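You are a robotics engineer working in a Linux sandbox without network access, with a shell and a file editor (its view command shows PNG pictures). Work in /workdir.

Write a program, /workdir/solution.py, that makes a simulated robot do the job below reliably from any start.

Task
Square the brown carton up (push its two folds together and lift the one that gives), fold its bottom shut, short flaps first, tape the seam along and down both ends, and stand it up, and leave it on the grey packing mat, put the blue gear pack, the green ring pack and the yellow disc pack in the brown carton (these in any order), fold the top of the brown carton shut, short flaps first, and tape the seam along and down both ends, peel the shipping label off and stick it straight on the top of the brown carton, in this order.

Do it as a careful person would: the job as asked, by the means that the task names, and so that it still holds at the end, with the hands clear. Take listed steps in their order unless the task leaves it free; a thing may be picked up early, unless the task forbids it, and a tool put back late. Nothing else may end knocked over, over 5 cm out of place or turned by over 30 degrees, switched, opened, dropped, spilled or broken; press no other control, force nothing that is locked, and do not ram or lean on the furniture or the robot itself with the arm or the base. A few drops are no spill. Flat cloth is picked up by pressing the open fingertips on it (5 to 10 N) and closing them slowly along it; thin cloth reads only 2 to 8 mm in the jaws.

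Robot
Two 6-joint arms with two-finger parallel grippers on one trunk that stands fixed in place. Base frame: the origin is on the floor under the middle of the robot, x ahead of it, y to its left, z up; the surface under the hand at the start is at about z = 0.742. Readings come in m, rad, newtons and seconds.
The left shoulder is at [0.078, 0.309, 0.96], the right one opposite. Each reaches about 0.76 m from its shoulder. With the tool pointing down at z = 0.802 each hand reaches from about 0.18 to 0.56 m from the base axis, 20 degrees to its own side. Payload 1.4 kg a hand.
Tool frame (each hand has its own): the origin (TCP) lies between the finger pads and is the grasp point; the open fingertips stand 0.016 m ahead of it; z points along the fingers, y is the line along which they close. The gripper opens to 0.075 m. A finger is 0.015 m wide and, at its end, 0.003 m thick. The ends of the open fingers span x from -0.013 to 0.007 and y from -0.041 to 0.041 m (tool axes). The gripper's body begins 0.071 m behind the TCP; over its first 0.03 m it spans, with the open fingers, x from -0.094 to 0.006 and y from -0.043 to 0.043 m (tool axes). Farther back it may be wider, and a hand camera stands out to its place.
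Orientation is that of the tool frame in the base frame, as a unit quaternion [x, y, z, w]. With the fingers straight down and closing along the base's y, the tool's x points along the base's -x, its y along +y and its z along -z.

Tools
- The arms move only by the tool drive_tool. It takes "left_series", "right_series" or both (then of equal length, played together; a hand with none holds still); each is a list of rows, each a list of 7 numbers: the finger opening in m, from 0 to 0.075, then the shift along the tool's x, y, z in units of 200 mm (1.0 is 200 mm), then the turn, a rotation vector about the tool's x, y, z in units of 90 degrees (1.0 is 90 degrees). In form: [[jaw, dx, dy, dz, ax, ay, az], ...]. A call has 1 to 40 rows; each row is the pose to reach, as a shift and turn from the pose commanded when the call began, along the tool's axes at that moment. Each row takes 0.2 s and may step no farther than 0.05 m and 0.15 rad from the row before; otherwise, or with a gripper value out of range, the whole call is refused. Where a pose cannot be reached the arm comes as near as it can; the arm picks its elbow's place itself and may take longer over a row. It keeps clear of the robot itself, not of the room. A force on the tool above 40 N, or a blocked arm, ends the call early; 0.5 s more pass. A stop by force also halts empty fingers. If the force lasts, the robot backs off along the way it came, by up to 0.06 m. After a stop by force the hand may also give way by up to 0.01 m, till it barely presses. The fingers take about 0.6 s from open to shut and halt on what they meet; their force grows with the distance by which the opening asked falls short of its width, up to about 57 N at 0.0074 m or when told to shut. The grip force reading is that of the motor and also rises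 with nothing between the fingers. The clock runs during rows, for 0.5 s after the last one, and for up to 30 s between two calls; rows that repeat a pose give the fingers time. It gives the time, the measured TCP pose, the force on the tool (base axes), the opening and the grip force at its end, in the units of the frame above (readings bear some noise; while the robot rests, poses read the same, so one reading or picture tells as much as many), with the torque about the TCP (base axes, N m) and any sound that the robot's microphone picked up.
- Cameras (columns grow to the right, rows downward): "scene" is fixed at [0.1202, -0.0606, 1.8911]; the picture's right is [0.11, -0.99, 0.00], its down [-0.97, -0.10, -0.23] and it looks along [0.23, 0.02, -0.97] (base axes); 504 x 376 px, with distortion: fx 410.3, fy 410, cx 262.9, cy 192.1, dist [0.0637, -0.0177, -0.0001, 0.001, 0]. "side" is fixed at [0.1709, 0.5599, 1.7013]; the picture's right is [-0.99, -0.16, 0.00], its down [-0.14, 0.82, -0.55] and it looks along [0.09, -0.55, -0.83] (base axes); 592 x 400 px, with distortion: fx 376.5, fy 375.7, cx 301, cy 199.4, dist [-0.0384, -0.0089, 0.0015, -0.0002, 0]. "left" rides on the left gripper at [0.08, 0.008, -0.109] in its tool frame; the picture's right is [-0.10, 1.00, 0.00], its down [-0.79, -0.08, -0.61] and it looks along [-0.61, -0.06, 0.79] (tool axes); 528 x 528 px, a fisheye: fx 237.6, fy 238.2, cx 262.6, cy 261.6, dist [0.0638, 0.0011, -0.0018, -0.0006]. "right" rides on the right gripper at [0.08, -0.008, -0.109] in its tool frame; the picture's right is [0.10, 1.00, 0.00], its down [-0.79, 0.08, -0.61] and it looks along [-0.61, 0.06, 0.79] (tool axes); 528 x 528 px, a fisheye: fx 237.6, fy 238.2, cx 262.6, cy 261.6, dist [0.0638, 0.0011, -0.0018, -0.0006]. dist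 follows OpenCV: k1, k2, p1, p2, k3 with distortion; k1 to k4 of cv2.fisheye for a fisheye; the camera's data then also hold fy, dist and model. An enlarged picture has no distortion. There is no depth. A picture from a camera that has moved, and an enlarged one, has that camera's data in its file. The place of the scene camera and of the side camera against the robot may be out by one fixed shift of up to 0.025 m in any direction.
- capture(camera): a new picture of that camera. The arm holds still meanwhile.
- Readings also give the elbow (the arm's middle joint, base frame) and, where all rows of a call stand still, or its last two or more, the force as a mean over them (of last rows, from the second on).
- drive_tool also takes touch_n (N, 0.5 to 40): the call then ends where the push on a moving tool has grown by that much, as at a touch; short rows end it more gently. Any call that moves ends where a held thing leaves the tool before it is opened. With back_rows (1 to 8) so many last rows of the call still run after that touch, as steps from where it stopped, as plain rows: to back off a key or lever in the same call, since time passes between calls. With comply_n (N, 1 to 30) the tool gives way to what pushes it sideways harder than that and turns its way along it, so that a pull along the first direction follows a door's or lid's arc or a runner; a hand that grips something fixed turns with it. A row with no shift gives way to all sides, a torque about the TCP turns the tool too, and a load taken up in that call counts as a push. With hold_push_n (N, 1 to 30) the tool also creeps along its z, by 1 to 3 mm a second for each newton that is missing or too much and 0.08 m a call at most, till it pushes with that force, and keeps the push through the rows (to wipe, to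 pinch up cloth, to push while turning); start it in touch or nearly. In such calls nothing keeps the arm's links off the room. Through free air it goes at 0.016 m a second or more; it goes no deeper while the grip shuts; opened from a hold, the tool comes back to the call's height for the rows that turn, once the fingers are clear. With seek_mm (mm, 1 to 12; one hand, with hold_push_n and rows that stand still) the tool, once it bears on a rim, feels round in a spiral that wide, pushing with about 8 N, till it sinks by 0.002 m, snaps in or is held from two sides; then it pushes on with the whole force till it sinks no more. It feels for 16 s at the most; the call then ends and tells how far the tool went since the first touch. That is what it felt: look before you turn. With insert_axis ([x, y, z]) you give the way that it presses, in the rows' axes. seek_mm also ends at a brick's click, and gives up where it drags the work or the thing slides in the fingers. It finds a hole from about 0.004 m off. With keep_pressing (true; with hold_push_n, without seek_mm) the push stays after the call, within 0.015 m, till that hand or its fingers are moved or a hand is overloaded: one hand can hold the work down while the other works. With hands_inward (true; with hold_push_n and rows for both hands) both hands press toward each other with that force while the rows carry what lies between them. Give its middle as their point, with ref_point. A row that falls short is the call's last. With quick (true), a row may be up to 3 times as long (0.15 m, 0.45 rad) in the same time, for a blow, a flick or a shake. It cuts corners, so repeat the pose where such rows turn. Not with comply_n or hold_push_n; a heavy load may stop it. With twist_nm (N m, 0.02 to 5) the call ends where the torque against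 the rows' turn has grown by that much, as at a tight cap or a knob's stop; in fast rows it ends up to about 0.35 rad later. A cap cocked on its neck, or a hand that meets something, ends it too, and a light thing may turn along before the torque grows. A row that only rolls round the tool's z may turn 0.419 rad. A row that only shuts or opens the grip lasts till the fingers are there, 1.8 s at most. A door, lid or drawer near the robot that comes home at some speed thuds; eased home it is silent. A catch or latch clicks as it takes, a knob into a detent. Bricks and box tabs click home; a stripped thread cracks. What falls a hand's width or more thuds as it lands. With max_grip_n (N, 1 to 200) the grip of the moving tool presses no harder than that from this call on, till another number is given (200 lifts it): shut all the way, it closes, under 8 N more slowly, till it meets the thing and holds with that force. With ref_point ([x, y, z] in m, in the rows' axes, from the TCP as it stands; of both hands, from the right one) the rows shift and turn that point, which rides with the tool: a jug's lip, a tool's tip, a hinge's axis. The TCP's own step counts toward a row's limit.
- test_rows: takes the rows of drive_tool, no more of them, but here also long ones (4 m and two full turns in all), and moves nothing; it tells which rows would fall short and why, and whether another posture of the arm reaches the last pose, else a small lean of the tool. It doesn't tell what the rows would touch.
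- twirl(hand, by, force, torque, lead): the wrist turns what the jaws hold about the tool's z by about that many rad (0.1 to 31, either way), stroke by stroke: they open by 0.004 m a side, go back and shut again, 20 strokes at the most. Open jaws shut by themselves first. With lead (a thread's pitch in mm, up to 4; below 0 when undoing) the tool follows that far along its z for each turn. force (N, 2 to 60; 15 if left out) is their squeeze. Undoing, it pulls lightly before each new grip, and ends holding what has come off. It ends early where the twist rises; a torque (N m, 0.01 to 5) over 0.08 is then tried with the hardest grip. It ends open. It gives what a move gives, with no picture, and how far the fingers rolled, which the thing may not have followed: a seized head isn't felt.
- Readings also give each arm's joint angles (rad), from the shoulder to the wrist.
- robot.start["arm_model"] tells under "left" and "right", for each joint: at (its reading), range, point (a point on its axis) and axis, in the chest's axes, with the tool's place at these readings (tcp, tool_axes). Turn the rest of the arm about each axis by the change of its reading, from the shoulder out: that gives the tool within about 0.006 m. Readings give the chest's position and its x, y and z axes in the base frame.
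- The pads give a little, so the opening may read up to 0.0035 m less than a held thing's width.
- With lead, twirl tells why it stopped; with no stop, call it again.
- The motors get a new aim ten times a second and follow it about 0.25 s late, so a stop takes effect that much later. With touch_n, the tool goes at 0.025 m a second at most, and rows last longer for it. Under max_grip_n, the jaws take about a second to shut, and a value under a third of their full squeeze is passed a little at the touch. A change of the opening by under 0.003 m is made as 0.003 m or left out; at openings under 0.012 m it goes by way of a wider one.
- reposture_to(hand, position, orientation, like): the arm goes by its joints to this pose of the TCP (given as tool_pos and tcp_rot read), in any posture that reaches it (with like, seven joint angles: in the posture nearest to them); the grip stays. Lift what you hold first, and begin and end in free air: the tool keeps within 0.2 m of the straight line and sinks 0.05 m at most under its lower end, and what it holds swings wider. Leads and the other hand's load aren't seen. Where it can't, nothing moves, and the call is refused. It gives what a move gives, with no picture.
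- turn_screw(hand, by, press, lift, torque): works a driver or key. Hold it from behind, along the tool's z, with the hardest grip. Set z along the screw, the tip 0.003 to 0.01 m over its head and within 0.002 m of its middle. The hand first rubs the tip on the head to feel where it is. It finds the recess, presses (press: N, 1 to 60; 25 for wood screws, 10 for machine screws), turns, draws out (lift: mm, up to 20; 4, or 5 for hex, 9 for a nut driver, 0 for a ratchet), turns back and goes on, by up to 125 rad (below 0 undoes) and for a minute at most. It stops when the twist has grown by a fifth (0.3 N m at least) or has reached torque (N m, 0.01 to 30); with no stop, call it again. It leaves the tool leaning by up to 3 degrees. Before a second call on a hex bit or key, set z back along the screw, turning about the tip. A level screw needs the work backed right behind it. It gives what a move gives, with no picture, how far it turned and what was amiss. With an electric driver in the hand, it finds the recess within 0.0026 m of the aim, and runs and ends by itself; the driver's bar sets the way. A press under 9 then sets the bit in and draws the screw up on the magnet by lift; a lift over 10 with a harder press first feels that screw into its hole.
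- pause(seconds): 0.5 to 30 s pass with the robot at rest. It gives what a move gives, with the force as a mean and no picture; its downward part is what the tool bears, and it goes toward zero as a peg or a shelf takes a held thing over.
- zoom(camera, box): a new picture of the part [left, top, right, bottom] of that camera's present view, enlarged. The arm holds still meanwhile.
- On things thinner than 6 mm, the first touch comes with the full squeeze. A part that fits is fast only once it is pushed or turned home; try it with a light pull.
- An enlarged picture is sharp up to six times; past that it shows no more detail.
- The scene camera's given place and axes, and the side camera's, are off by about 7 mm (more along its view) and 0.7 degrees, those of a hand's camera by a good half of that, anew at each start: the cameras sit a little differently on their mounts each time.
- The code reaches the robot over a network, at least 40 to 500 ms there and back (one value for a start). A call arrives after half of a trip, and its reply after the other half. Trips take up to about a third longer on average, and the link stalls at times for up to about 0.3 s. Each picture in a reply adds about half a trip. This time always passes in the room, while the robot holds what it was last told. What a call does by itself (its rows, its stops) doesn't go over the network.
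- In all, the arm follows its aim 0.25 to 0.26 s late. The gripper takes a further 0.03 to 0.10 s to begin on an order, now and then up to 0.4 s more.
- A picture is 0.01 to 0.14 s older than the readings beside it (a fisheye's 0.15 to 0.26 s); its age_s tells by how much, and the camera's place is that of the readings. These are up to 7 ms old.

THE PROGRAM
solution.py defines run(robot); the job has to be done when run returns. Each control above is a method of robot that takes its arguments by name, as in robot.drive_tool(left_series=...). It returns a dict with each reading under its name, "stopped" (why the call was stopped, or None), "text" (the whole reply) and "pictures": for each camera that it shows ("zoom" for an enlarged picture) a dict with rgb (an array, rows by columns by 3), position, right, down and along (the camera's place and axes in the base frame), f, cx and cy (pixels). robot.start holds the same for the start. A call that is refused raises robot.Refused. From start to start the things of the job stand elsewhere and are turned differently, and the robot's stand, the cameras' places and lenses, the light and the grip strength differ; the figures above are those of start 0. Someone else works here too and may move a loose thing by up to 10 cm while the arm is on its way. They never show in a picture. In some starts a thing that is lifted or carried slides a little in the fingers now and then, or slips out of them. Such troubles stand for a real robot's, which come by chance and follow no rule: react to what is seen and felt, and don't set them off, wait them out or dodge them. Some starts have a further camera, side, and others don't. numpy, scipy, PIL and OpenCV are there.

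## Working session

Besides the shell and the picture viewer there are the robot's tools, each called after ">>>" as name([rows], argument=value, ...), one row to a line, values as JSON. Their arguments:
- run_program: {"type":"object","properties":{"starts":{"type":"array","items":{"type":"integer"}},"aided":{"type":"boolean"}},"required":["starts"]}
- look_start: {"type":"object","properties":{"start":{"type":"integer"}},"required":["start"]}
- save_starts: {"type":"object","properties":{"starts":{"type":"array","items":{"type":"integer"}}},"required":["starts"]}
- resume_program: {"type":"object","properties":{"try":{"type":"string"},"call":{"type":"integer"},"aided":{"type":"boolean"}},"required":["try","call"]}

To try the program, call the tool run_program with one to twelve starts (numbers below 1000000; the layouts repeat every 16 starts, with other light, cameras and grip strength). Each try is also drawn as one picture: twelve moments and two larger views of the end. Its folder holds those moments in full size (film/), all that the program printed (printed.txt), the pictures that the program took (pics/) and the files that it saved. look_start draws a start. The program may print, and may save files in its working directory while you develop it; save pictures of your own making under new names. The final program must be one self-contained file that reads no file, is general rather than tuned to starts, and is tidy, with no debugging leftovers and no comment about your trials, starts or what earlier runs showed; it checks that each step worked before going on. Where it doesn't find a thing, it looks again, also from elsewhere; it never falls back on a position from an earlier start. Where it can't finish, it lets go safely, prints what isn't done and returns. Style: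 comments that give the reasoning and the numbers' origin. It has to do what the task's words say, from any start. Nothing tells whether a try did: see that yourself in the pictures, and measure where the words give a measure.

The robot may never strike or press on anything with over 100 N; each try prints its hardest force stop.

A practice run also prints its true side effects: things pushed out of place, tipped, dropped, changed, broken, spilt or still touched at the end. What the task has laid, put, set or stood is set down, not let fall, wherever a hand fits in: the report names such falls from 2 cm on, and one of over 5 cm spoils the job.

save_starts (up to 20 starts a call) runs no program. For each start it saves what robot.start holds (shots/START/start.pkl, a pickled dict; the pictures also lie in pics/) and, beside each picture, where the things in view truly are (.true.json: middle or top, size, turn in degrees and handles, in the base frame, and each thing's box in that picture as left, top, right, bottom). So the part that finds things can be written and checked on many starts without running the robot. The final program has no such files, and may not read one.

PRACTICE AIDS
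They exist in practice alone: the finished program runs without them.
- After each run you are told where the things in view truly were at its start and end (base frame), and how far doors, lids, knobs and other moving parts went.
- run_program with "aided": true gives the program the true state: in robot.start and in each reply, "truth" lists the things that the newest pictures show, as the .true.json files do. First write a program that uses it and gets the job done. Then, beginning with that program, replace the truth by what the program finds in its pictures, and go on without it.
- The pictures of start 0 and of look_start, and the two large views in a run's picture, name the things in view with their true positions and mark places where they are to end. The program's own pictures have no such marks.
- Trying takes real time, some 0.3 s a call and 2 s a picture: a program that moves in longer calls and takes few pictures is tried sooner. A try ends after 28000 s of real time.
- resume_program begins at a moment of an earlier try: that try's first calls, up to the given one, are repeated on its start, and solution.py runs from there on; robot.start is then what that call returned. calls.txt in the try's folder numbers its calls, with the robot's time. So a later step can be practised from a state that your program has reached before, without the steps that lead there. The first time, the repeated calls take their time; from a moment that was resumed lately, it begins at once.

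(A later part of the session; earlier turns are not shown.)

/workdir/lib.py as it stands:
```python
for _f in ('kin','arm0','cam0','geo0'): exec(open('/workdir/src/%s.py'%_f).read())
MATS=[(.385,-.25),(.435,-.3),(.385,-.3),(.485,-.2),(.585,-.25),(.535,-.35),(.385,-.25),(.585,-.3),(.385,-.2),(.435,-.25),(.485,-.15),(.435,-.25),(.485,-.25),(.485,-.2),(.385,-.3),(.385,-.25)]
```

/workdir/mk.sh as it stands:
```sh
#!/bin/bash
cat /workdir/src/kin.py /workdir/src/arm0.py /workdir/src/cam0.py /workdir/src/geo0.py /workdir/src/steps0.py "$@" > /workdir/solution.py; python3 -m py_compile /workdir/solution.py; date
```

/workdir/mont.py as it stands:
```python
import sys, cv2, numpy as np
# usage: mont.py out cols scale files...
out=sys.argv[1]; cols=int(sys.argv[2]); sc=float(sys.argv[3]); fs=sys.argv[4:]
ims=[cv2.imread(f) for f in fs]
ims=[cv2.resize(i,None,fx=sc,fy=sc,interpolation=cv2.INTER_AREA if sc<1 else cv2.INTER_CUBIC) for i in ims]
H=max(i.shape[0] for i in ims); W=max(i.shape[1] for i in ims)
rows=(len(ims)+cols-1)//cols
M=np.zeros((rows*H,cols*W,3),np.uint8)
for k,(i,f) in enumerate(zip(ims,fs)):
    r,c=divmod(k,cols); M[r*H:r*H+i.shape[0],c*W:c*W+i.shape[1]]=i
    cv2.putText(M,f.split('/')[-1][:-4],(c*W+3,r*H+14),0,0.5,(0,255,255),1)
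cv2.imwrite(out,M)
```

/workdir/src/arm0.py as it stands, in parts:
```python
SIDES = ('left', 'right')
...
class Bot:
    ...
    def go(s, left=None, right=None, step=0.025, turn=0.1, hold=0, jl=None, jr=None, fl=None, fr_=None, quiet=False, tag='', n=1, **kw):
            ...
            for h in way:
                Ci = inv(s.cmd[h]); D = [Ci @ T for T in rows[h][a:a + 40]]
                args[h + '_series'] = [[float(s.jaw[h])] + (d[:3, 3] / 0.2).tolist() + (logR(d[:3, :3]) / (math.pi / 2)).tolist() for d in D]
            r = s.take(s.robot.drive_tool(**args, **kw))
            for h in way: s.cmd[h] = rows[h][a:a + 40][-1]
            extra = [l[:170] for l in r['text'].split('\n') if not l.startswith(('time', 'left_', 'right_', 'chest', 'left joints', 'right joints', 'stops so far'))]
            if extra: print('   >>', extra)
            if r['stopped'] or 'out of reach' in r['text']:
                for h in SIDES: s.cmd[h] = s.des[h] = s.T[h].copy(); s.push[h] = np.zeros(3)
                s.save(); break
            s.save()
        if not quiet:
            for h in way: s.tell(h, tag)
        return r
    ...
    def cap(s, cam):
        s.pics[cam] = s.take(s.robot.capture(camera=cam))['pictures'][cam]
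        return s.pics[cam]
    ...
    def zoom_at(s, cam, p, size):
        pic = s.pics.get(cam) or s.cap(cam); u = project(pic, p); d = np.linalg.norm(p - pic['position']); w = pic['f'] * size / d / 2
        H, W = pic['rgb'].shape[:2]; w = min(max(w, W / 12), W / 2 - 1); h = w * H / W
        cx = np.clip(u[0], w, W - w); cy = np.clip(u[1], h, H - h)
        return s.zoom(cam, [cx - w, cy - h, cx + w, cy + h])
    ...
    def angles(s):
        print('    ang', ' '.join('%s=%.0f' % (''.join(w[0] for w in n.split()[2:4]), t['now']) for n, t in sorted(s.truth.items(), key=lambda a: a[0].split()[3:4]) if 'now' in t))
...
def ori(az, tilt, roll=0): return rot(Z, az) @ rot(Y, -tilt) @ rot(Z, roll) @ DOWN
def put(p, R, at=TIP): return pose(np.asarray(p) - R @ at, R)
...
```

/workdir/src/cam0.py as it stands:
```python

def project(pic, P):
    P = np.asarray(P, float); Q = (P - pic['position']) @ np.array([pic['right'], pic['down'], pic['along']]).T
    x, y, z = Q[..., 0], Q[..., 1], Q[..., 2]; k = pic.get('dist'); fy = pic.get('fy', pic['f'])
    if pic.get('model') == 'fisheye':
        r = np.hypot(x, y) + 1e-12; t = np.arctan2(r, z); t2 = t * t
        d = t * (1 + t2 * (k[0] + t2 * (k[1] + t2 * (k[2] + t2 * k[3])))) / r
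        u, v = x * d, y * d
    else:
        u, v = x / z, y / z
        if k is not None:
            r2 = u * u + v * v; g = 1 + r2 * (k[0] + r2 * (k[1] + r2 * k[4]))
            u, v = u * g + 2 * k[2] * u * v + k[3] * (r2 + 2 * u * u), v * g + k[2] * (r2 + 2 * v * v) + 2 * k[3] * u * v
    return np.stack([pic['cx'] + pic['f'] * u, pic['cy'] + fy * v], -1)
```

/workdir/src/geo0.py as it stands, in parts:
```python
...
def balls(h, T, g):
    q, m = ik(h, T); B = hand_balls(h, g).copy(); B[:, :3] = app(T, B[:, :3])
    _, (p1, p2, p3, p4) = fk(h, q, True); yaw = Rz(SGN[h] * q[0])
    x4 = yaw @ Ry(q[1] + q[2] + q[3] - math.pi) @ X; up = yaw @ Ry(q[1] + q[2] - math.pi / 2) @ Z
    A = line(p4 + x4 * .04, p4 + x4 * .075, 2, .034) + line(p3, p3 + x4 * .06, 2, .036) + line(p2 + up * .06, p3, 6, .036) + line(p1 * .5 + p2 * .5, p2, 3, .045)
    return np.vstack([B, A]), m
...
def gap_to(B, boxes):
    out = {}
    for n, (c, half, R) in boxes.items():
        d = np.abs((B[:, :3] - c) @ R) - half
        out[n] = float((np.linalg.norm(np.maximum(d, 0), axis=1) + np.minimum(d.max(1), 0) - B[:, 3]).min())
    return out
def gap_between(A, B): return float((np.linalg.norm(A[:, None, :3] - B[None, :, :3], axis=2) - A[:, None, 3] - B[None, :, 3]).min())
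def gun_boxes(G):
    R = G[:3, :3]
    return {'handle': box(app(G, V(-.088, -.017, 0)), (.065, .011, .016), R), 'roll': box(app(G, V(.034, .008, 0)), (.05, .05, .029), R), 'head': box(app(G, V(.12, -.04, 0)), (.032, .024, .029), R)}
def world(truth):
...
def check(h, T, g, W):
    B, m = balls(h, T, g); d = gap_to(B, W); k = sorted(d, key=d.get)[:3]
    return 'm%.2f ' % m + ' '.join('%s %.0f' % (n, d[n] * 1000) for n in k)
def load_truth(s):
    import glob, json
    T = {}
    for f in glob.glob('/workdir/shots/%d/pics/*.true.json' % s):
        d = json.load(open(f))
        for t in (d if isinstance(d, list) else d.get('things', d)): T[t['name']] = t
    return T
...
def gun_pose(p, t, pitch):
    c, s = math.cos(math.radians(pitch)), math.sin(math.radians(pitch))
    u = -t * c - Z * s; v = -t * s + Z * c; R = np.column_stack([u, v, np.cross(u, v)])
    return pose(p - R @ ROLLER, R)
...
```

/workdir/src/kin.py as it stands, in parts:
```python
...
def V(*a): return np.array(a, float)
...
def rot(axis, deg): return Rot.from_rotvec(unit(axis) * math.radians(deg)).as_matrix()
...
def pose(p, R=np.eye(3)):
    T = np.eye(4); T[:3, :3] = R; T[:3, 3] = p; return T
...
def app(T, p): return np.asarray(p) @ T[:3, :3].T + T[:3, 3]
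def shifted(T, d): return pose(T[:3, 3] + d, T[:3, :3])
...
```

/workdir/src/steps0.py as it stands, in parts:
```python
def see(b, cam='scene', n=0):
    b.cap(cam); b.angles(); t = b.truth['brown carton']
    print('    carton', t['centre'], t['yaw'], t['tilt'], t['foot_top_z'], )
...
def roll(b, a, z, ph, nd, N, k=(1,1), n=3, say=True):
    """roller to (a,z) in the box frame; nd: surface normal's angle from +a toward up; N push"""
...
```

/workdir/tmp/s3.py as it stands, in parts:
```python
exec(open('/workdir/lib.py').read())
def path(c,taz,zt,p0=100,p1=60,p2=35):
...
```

View /workdir/tmp/a.png

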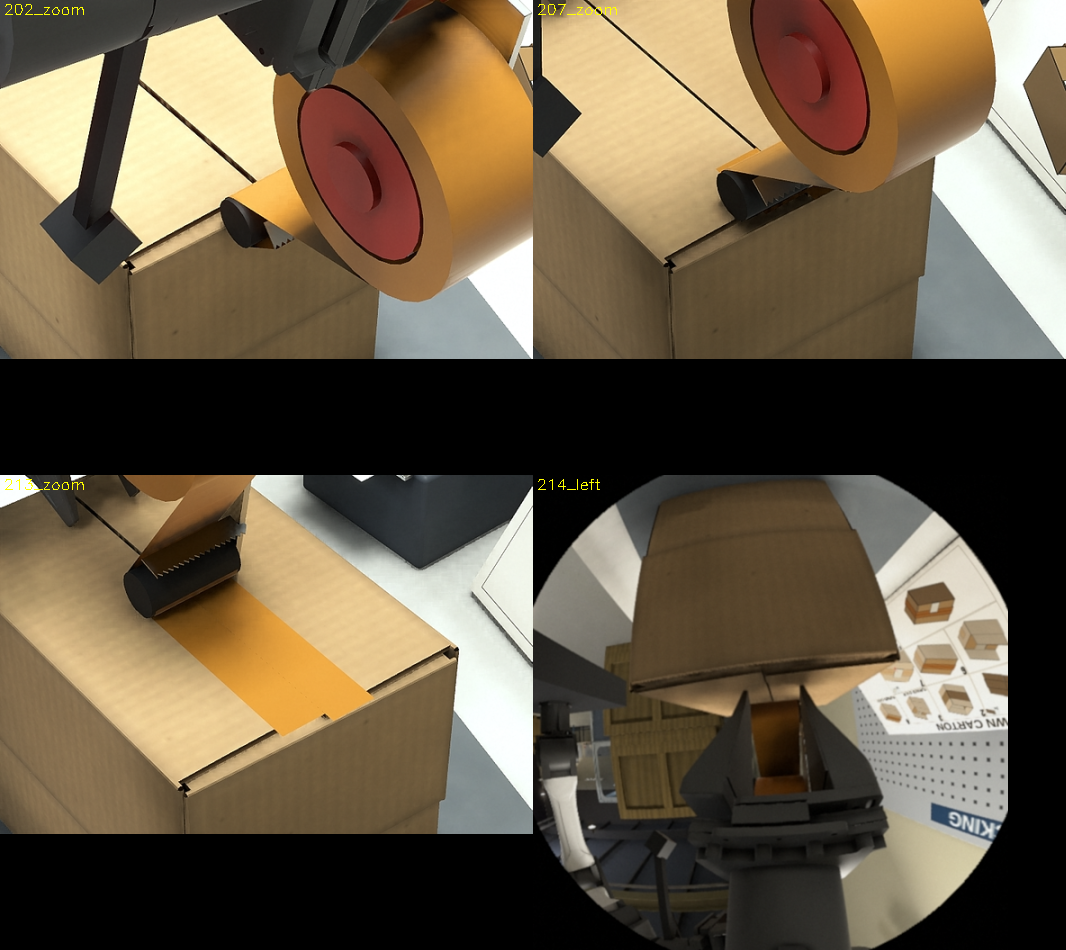

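```bash
cd /workdir
cat > exp/e35.py <<'E'

def run(robot):
    b = Bot(robot); b.cap('scene'); b.cap('side')
    C=b.mem['C']; yaw=-77; A, B = C[:3, 0], C[:3, 1]; P=lambda a,bb,z: app(C,V(a,bb,z)); Tg=b.mem['Tg']
    def look(a=-.1,z=.16,cam='left'): b.cap(cam); b.zoom_at(cam,P(a,0,z),.25); b.angles()
    roll(b,-.0,.193,60,90,6)
    b.go(fl=Z*0,n=2,quiet=True); b.go(left=shifted(b.des['left'],-A*.06+Z*.02),quiet=True); see(b)
    b.go(left=put(P(-.2,-.17,.2),ori(yaw+60,65,0)),quiet=True)
    for a,ph in ((-.02,60),(-.045,60),(-.07,60),(-.09,60),(-.105,60)): roll(b,a,.193,ph,90,6)
    look(); see(b)
    roll(b,-.12,.193,60,90,2); b.mem['D'][2]=0
    for a in (-.14,-.16,-.17): roll(b,a,.191,60,90,0)
    look(-.13); see(b)
    for ph in (80,100): roll(b,-.17,.191,ph,90,0,n=5); look(-.13)
    see(b)
E
./mk.sh exp/e35.py; cat > tmp/s4.py <<'E'
exec(open('/workdir/lib.py').read())
C=pose(V(.46,-.146,.742),rot(Z,-77)); A=C[:3,0]; Tg=put(V(-.045,-.017,-.018),ori(0,10,180)); P=lambda a,bb,z: app(C,V(a,bb,z))
L,m=balls('left',put(P(-.2,-.17,.2),ori(-17,65,0)),.035); print(m)
for a,z,ph in ((-.1,.19,60),(-.17,.19,60),(-.17,.19,100),(-.17,.19,130),(-.125,.125,35),(-.125,.125,60)):
    R,m=balls('right',gun_pose(P(a,0,z),-A,ph)@Tg,.022); print(a,ph,round(m,2),gap_between(L,R))
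E
python3 tmp/s4.py
```

```text
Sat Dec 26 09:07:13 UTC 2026
0.6111375699993822
-0.1 60 0.69 0.07003031465049353
-0.17 60 0.58 0.048158849386186614
-0.17 100 1.02 0.09330751054006041
-0.17 130 0.64 0.12854365718812444
-0.125 35 0.45 -0.041705548905532706
-0.125 60 0.65 0.014907110249475497
```

>>> resume_program(try="051_start19", call=175, aided=true)

```text
start 19: the program ran to its end; ended at 286 s after 29 calls; force stops 0; side effects: pk gun is still touched; picture: runs/052_start19/film.png
truly, at the start (base frame, m): brown carton middle [0.476, -0.088, 0.744], turned -76.0 degrees; grey packing mat top [0.485, -0.2, 0.742], turned -90.0 degrees; blue gear pack middle [0.498, 0.085, 0.754], turned -175.0 degrees; brown carton inside top [0.432, -0.099, 0.82], turned -76.0 degrees; green ring pack middle [0.328, 0.078, 0.755], turned 153.0 degrees; yellow disc pack middle [0.386, 0.29, 0.754], turned -104.0 degrees; shipping label middle [0.665, 0.059, 0.815], turned -75.0 degrees; brown carton left bottom flap middle [0.385, -0.074, 0.75], turned to 0.0 degrees (shut 90.0, open 0.0); brown carton front bottom flap middle [0.389, -0.109, 0.744], turned to 0.0 degrees (shut 90.0, open 0.0); brown carton left wall middle [0.467, -0.054, 0.75], turned to 2.0 degrees (shut 90.0, open 0.0); brown carton back bottom flap middle [0.425, -0.255, 0.753], turned to 0.0 degrees (shut 90.0, open 0.0); brown carton right bottom flap middle [0.437, -0.288, 0.746], turned to -0.0 degrees (shut 90.0, open 0.0); brown carton back wall middle [0.511, -0.234, 0.753], turned to 178.0 degrees (shut 90.0, open 0.0); brown carton left top flap middle [0.55, -0.034, 0.75], turned to 0.0 degrees (shut 90.0, open 0.0); brown carton front top flap middle [0.562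, -0.067, 0.744], turned to 0.0 degrees (shut 90.0, open 0.0); brown carton right wall middle [0.519, -0.268, 0.746], turned to 2.0 degrees (shut 90.0, open 0.0)
truly, at the end (base frame, m): brown carton middle [0.388, -0.163, 0.868], turned -77.0 degrees; blue gear pack middle [0.498, 0.085, 0.754], turned -175.0 degrees; brown carton inside top [0.463, -0.145, 0.913], turned -77.0 degrees; green ring pack middle [0.328, 0.078, 0.755], turned 153.0 degrees; yellow disc pack middle [0.386, 0.29, 0.754], turned -104.0 degrees; shipping label middle [0.665, 0.059, 0.815], turned -75.0 degrees; red tape gun middle [0.434, -0.049, 1.061], turned 100.0 degrees; brown carton left bottom flap middle [0.446, -0.077, 0.912], turned to 95.6 degrees (shut 90.0, open 0.0); brown carton front bottom flap middle [0.426, -0.154, 0.919], turned to 90.4 degrees (shut 90.0, open 0.0); brown carton left wall middle [0.439, -0.04, 0.868], turned to 87.4 degrees (shut 90.0, open 0.0); brown carton back bottom flap middle [0.502, -0.143, 0.919], turned to 89.9 degrees (shut 90.0, open 0.0); brown carton left top flap middle [0.439, -0.04, 0.784], turned to 1.1 degrees (shut 90.0, open 0.0); brown carton right bottom flap middle [0.482, -0.22, 0.914], turned to 91.4 degrees (shut 90.0, open 0.0); brown carton back wall middle [0.54, -0.134, 0.868], turned to 92.6 degrees (shut 90.0, open 0.0); brown carton front top flap middle [0.389, -0.163, 0.78], turned to 0.5 degrees (shut 90.0, open 0.0); brown carton right wall middle [0.489, -0.258, 0.868], turned to 87.4 degrees (shut 90.0, open 0.0)
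truly, parts that move: brown carton left bottom flap turns from 90 (shut) to 0 (open) degrees: 0 at the start, 0 to 95.6 on the way, 95.6 at the end; brown carton front bottom flap turns from 90 (shut) to 0 (open) degrees: 0 at the start, 0 to 90.5 on the way, 90.4 at the end; brown carton left wall turns from 90 (shut) to 0 (open) degrees: 2 at the start, 2 to 87.4 on the way, 87.4 at the end; brown carton back bottom flap turns from 90 (shut) to 0 (open) degrees: 0 at the start, 0 to 90.3 on the way, 89.9 at the end; brown carton right bottom flap turns from 90 (shut) to 0 (open) degrees: -0 at the start, -0 to 91.4 on the way, 91.4 at the end; brown carton back wall turns from 90 (shut) to 0 (open) degrees: 178 at the start, 92.6 to 178 on the way, 92.6 at the end; brown carton left top flap turns from 90 (shut) to 0 (open) degrees: 0 at the start, 0 to 1.2 on the way, 1.1 at the end; brown carton front top flap turns from 90 (shut) to 0 (open) degrees: 0 at the start, -0.2 to 3.4 on the way, 0.5 at the end
resumed 256.4 0.013270487638035622 /workdir/runs/051_start19/state.pkl 255.5
   >> ['heard: rip']
  roll -0 193 p60 -> [  1.   2. 190.] rot [-0. -0.  0.] D [ 1.4  1.  -3. ] felt [-2. -1. -7.]
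    ang lb=96 fb=90 bb=90 rb=91 lt=1 ft=0 rt=-0 bt=3 lw=87 bw=93 rw=87
    carton [0.389, -0.162, 0.868] -77.0 90 [0.818, 0.919]
   >> ['heard: rip']
  roll -20 193 p60 -> [-21.   2. 190.] rot [-0.  0.  0.] D [ 1.4  0.7 -3. ] felt [-2. -2. -6.]
   >> ['heard: rip']
  roll -45 193 p60 -> [-47.   1. 190.] rot [-0.  0.  1.] D [ 1.7  0.6 -3. ] felt [-1. -1. -7.]
   >> ['heard: rip']
  roll -70 193 p60 -> [-68.   0. 191.] rot [-0. -0.  0.] D [ 1.5  0.5 -3. ] felt [-1. -1. -7.]
   >> ['heard: rip']
  roll -90 193 p60 -> [-90.   0. 191.] rot [-0. -0.  0.] D [ 1.5  0.5 -3. ] felt [-1. -0. -8.]
  roll -105 193 p60 -> [-112.    2.  190.] rot [0. 1. 1.] D [ 2.3  0.3 -3. ] felt [-0. -0. -8.]
    ang lb=96 fb=90 bb=90 rb=91 lt=1 ft=0 rt=-0 bt=3 lw=87 bw=93 rw=87
    ang lb=96 fb=90 bb=90 rb=91 lt=1 ft=0 rt=-0 bt=3 lw=87 bw=93 rw=87
    carton [0.386, -0.146, 0.88] -77.0 90 [0.817, 0.944]
  roll -120 193 p60 -> [-126.    2.  190.] rot [0. 2. 0.] D [ 2.9  0.  -3. ] felt [ 0. -2. -3.]
  roll -140 191 p60 -> [-133.   -8.  182.] rot [-2. -0. -1.] D [2.2 0.9 1. ] felt [ 0. -1.  3.]
  roll -160 191 p60 -> [-161.   -1.  191.] rot [-0.  1. -0.] D [2.3 1.  1. ] felt [0. 1. 2.]
  roll -170 191 p60 -> [-168.    1.  192.] rot [ 0.  1. -0.] D [2.1 0.8 0.9] felt [-0. -1.  2.]
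    ang lb=96 fb=90 bb=90 rb=91 lt=1 ft=0 rt=-0 bt=2 lw=87 bw=93 rw=87
    ang lb=96 fb=90 bb=90 rb=91 lt=1 ft=0 rt=-0 bt=2 lw=87 bw=93 rw=87
    carton [0.388, -0.163, 0.868] -77.0 90 [0.818, 0.919]
  roll -170 191 p80 -> [-171.    7.  196.] rot [ 1.  1. -1.] D [2.2 0.1 0.4] felt [-0. -0.  1.]
    ang lb=96 fb=90 bb=90 rb=91 lt=1 ft=0 rt=-0 bt=2 lw=87 bw=93 rw=87
  roll -170 191 p100 -> [-165.   -0.  187.] rot [-1. -1. -0.] D [1.6 0.1 0.8] felt [-0. -0.  1.]
    ang lb=96 fb=90 bb=90 rb=91 lt=1 ft=0 rt=-0 bt=2 lw=87 bw=93 rw=87
    ang lb=96 fb=90 bb=90 rb=91 lt=1 ft=0 rt=-0 bt=2 lw=87 bw=93 rw=87
    carton [0.388, -0.163, 0.868] -77.0 90 [0.818, 0.919]
```

```bash
cd /workdir && d=$(ls -d runs/* | sort -V | tail -1); tail -1 $d/calls.txt; python3 mont.py tmp/a.png 3 0.8 $(ls $d/pics/*zoom.png | tail -4) $(ls $d/pics/*scene.png | tail -1)
```

```text
204 285.6 s capture
```

View /workdir/tmp/a.png

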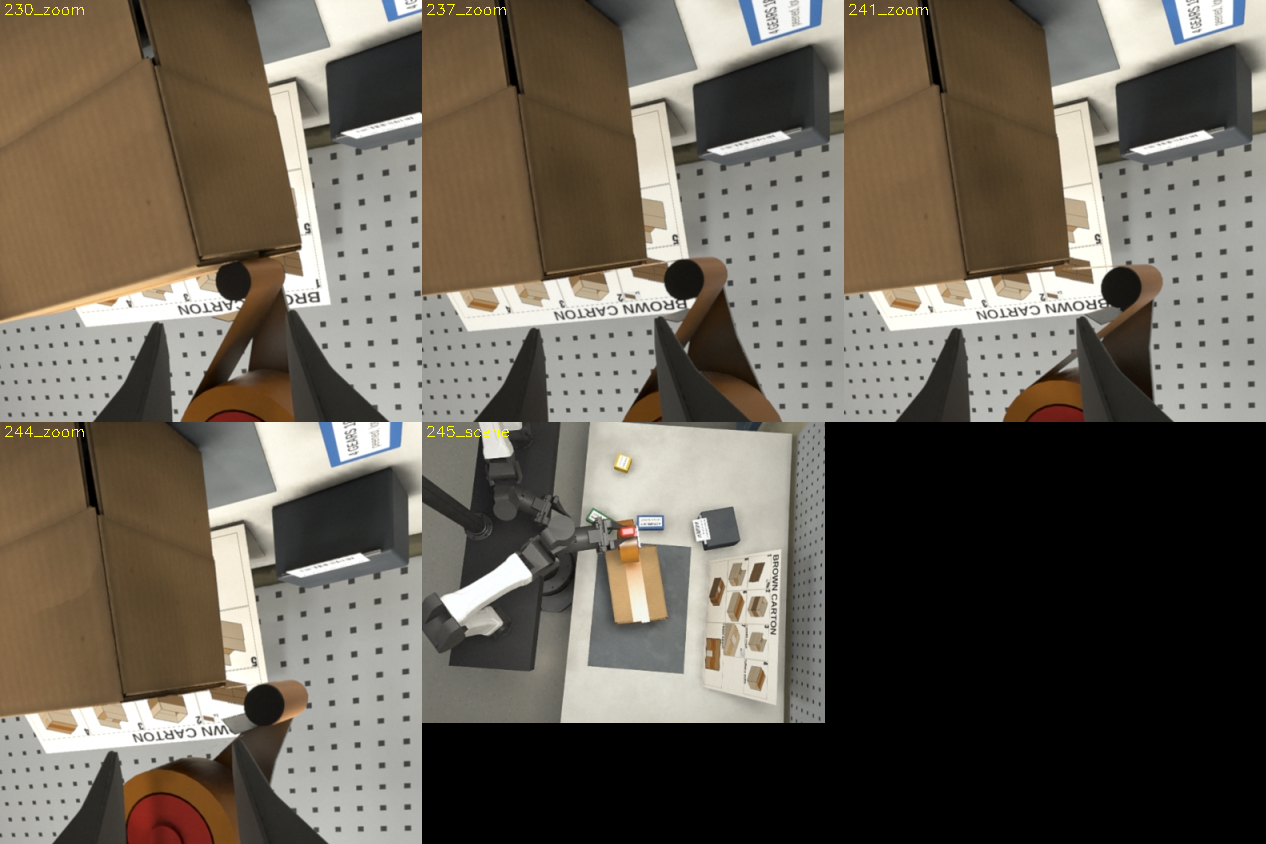

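```bash
cd /workdir
cat > exp/e36.py <<'E'

def run(robot):
    b = Bot(robot); b.cap('scene')
    C=b.mem['C']; yaw=-77; A, B = C[:3, 0], C[:3, 1]; P=lambda a,bb,z: app(C,V(a,bb,z)); Tg=b.mem['Tg']
    b.go(left=put(P(-.27,-.10,.13),ori(yaw+35,65,0)),quiet=True,jl=.075); b.cap('left')
    def look(a=-.13,z=.16,cam='left'): b.zoom_at(cam,P(a,0,z),.2)
    b.mem['pull']=0; b.mem['D']=V(0,0,1.)
    look()
    for a,z,ph in ((-.168,.17,100),(-.16,.15,100),(-.16,.15,112),(-.16,.15,125),(-.19,.17,110)):
        roll(b,a,z,ph,90,0,n=4); look()
    see(b)
E
./mk.sh exp/e36.py
```

```text
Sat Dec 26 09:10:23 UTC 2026
```

>>> resume_program(try="052_start19", call=204, aided=true)

```text
start 19: the program ran to its end; ended at 300 s after 15 calls; force stops 0; side effects: pk gun is still touched; picture: runs/053_start19/film.png
truly, at the start (base frame, m): brown carton middle [0.476, -0.088, 0.744], turned -76.0 degrees; grey packing mat top [0.485, -0.2, 0.742], turned -90.0 degrees; blue gear pack middle [0.498, 0.085, 0.754], turned -175.0 degrees; brown carton inside top [0.432, -0.099, 0.82], turned -76.0 degrees; green ring pack middle [0.328, 0.078, 0.755], turned 153.0 degrees; yellow disc pack middle [0.386, 0.29, 0.754], turned -104.0 degrees; shipping label middle [0.665, 0.059, 0.815], turned -75.0 degrees; brown carton left bottom flap middle [0.385, -0.074, 0.75], turned to 0.0 degrees (shut 90.0, open 0.0); brown carton front bottom flap middle [0.389, -0.109, 0.744], turned to 0.0 degrees (shut 90.0, open 0.0); brown carton left wall middle [0.467, -0.054, 0.75], turned to 2.0 degrees (shut 90.0, open 0.0); brown carton back bottom flap middle [0.425, -0.255, 0.753], turned to 0.0 degrees (shut 90.0, open 0.0); brown carton right bottom flap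 middle [0.437, -0.288, 0.746], turned to -0.0 degrees (shut 90.0, open 0.0); brown carton back wall middle [0.511, -0.234, 0.753], turned to 178.0 degrees (shut 90.0, open 0.0); brown carton left top flap middle [0.55, -0.034, 0.75], turned to 0.0 degrees (shut 90.0, open 0.0); brown carton front top flap middle [0.562, -0.067, 0.744], turned to 0.0 degrees (shut 90.0, open 0.0); brown carton right wall middle [0.519, -0.268, 0.746], turned to 2.0 degrees (shut 90.0, open 0.0)
truly, at the end (base frame, m): brown carton middle [0.388, -0.163, 0.868], turned -77.0 degrees; blue gear pack middle [0.498, 0.085, 0.754], turned -175.0 degrees; brown carton inside top [0.462, -0.146, 0.913], turned -77.0 degrees; green ring pack middle [0.328, 0.078, 0.755], turned 153.0 degrees; yellow disc pack middle [0.386, 0.29, 0.754], turned -104.0 degrees; shipping label middle [0.665, 0.059, 0.815], turned -75.0 degrees; red tape gun middle [0.426, -0.052, 1.015], turned 113.0 degrees; brown carton left bottom flap middle [0.445, -0.077, 0.911], turned to 95.6 degrees (shut 90.0, open 0.0); brown carton front bottom flap middle [0.425, -0.154, 0.919], turned to 90.5 degrees (shut 90.0, open 0.0); brown carton back bottom flap middle [0.501, -0.143, 0.919], turned to 89.9 degrees (shut 90.0, open 0.0); brown carton left wall middle [0.438, -0.04, 0.868], turned to 87.4 degrees (shut 90.0, open 0.0); brown carton left top flap middle [0.438, -0.04, 0.783], turned to 1.1 degrees (shut 90.0, open 0.0); brown carton right bottom flap middle [0.481, -0.22, 0.914], turned to 91.4 degrees (shut 90.0, open 0.0); brown carton back wall middle [0.539, -0.135, 0.868], turned to 92.6 degrees (shut 90.0, open 0.0); brown carton front top flap middle [0.388, -0.163, 0.78], turned to 1.2 degrees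 (shut 90.0, open 0.0); brown carton right wall middle [0.488, -0.258, 0.868], turned to 87.4 degrees (shut 90.0, open 0.0)
truly, parts that move: brown carton left bottom flap turns from 90 (shut) to 0 (open) degrees: 0 at the start, 0 to 95.6 on the way, 95.6 at the end; brown carton front bottom flap turns from 90 (shut) to 0 (open) degrees: 0 at the start, 0 to 90.5 on the way, 90.5 at the end; brown carton left wall turns from 90 (shut) to 0 (open) degrees: 2 at the start, 2 to 87.4 on the way, 87.4 at the end; brown carton back bottom flap turns from 90 (shut) to 0 (open) degrees: 0 at the start, 0 to 90 on the way, 89.9 at the end; brown carton right bottom flap turns from 90 (shut) to 0 (open) degrees: -0 at the start, -0 to 91.4 on the way, 91.4 at the end; brown carton back wall turns from 90 (shut) to 0 (open) degrees: 178 at the start, 92.6 to 178 on the way, 92.6 at the end; brown carton left top flap turns from 90 (shut) to 0 (open) degrees: 0 at the start, 0 to 1.1 on the way, 1.1 at the end; brown carton front top flap turns from 90 (shut) to 0 (open) degrees: 0 at the start, 0 to 1.2 on the way, 1.2 at the end
resumed 285.6 0.023482930036286917 /workdir/runs/052_start19/state.pkl 284.6
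   >> ["left hand out of reach, approached as far as the arm can: row 5 (row 5: the arm would meet the robot's body; short by 0.029 m and 0.087 rad)"]
   >> ['heard: snap']
  roll -168 170 p100 -> [-183.   28.  228.] rot [ 8.  5. -0.] D [ 1.7 -3.1 -5.3] felt [-2.  3. -5.]
  roll -160 150 p100 -> [-154.   -3.  143.] rot [-1. -3.  1.] D [ 1.  -2.8 -4.6] felt [ 1. -1. -7.]
  roll -160 150 p112 -> [-166.    3.  157.] rot [ 1. -0.  2.] D [ 1.7 -3.1 -5.4] felt [ 1. -1. -6.]
  roll -160 150 p125 -> [-171.   22.  177.] rot [6. 0. 2.] D [ 2.9 -5.5 -8.4] felt [ 5. -7. -5.]
  roll -190 170 p110 -> [-175.  -21.  144.] rot [-3. -6.  4.] D [ 1.2 -3.2 -5.6] felt [ -1.   0. -13.]
    ang lb=96 fb=90 bb=90 rb=91 lt=1 ft=1 rt=-0 bt=2 lw=87 bw=93 rw=87
    carton [0.387, -0.163, 0.868] -77.0 90 [0.818, 0.919]
```

```bash
cd /workdir && d=$(ls -d runs/* | sort -V | tail -1); tail -1 $d/calls.txt; python3 mont.py tmp/a.png 3 0.8 $(ls $d/pics/*zoom.png | tail -6)
```

```text
219 300.3 s capture
```

View /workdir/tmp/a.png

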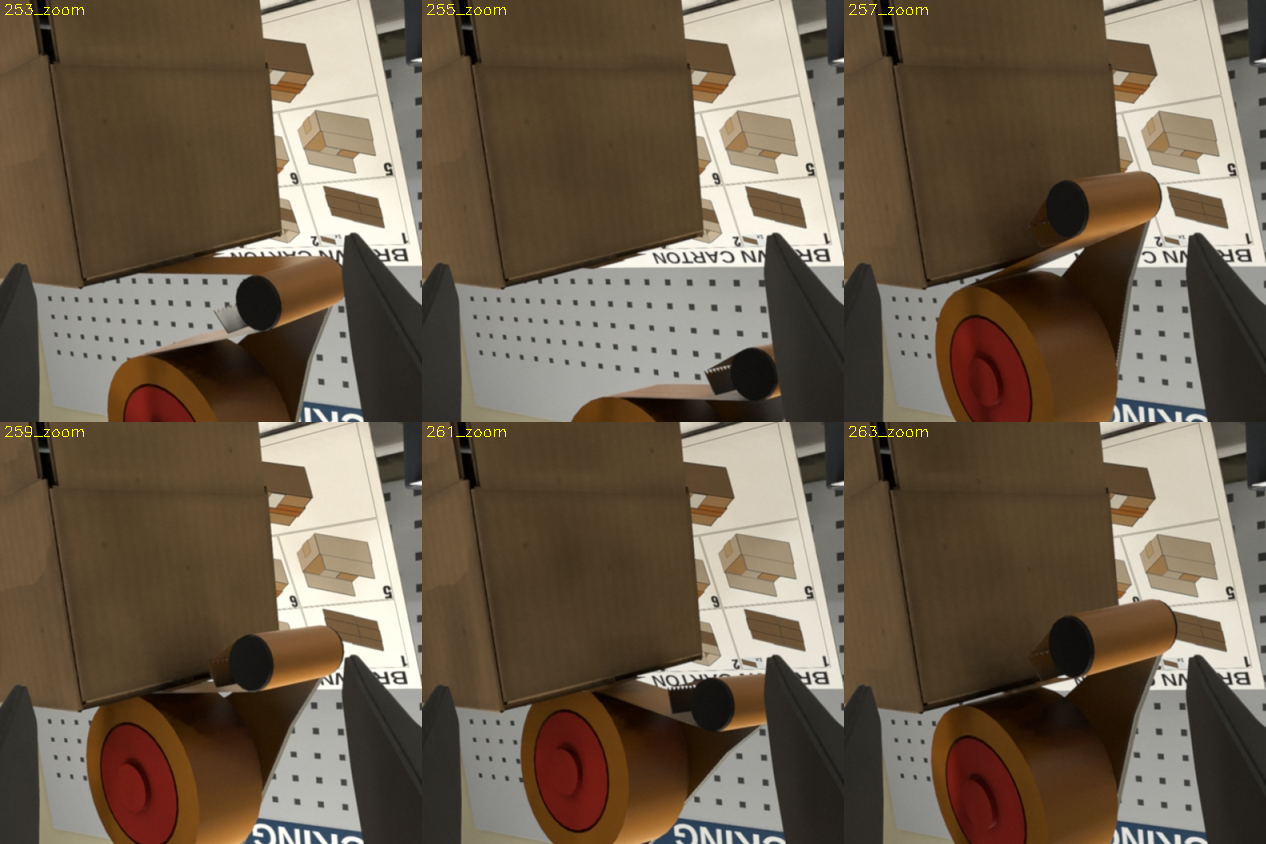

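```bash
cd /workdir
python3 - <<'E'
s=open('/workdir/src/arm0.py').read()
s=s.replace("for h in SIDES: s.cmd[h] = s.des[h] = s.T[h].copy(); s.push[h] = np.zeros(3)","for h in (SIDES if r['stopped'] and 'reach' not in r['text'] else way): s.cmd[h] = s.des[h] = s.T[h].copy(); s.push[h] = np.zeros(3)")
open('/workdir/src/arm0.py','w').write(s)
E
cat > exp/e37.py <<'E'

def run(robot):
    b = Bot(robot); b.cap('scene')
    C=b.mem['C']; yaw=-77; A, B = C[:3, 0], C[:3, 1]; P=lambda a,bb,z: app(C,V(a,bb,z)); Tg=b.mem['Tg']
    b.go(left=[put(P(-.33,-.08,.15),ori(yaw+45,55,0)),put(P(-.33,.09,.09),ori(yaw+5,60,0))],quiet=True,jl=.075); b.cap('left')
    def look(a=-.13,z=.16,cam='left'): b.zoom_at(cam,P(a,0,z),.2)
    b.mem['pull']=0; b.mem['D']=V(0,0,1.)
    for a,z,ph in ((-.16,.19,70),(-.155,.18,50),(-.155,.15,35),(-.14,.135,35),(-.13,.13,35),(-.122,.13,35)):
        roll(b,a,z,ph,90,0,n=4)
        if z<.16: look()
    see(b)
    b.mem['D']=V(0,0,1.)
    roll(b,-.10,.12,35,180,.5); look(); see(b)
    roll(b,-.16,.12,35,90,0); look(); roll(b,-.2,.13,45,90,0); look(); see(b)
E
./mk.sh exp/e37.py; cat > tmp/s4.py <<'E'
exec(open('/workdir/lib.py').read())
C=pose(V(.46,-.146,.742),rot(Z,-77)); A=C[:3,0]; Tg=put(V(-.045,-.017,-.018),ori(0,10,180)); P=lambda a,bb,z: app(C,V(a,bb,z)); W=world(load_truth(3))
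for T in (put(P(-.33,-.08,.15),ori(-32,55,0)),put(P(-.33,.09,.09),ori(-72,60,0)),put(P(-.36,.1,.1),ori(-72,60,0))):
  L,m=balls('left',T,.075); print(check('left',T,.075,W))
  for a,z,ph in ((-.17,.19,100),(-.155,.15,35),(-.125,.125,35),(-.2,.13,45)):
    G=gun_pose(P(a,0,z),-A,ph); R,m=balls('right',G@Tg,.022); print('  ',a,ph,round(m,2),round(gap_between(L,R),3),round(min(gap_to(L,gun_boxes(G)).values()),3))
E
python3 tmp/s4.py
```

```text
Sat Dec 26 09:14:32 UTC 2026
m0.22 bar -10 green 124 yellow 149
   -0.17 100 1.02 0.161 0.14
   -0.155 35 0.42 -0.03 0.049
   -0.125 35 0.45 -0.017 0.046
   -0.2 45 0.43 -0.034 0.047
m0.54 yellow 50 table 65 blue 110
   -0.17 100 1.02 0.258 0.15
   -0.155 35 0.42 0.056 0.057
   -0.125 35 0.45 0.059 0.069
   -0.2 45 0.43 0.039 0.044
m0.51 table 75 yellow 76 bar 136
   -0.17 100 1.02 0.278 0.18
   -0.155 35 0.42 0.075 0.083
   -0.125 35 0.45 0.075 0.08
   -0.2 45 0.43 0.061 0.065
```

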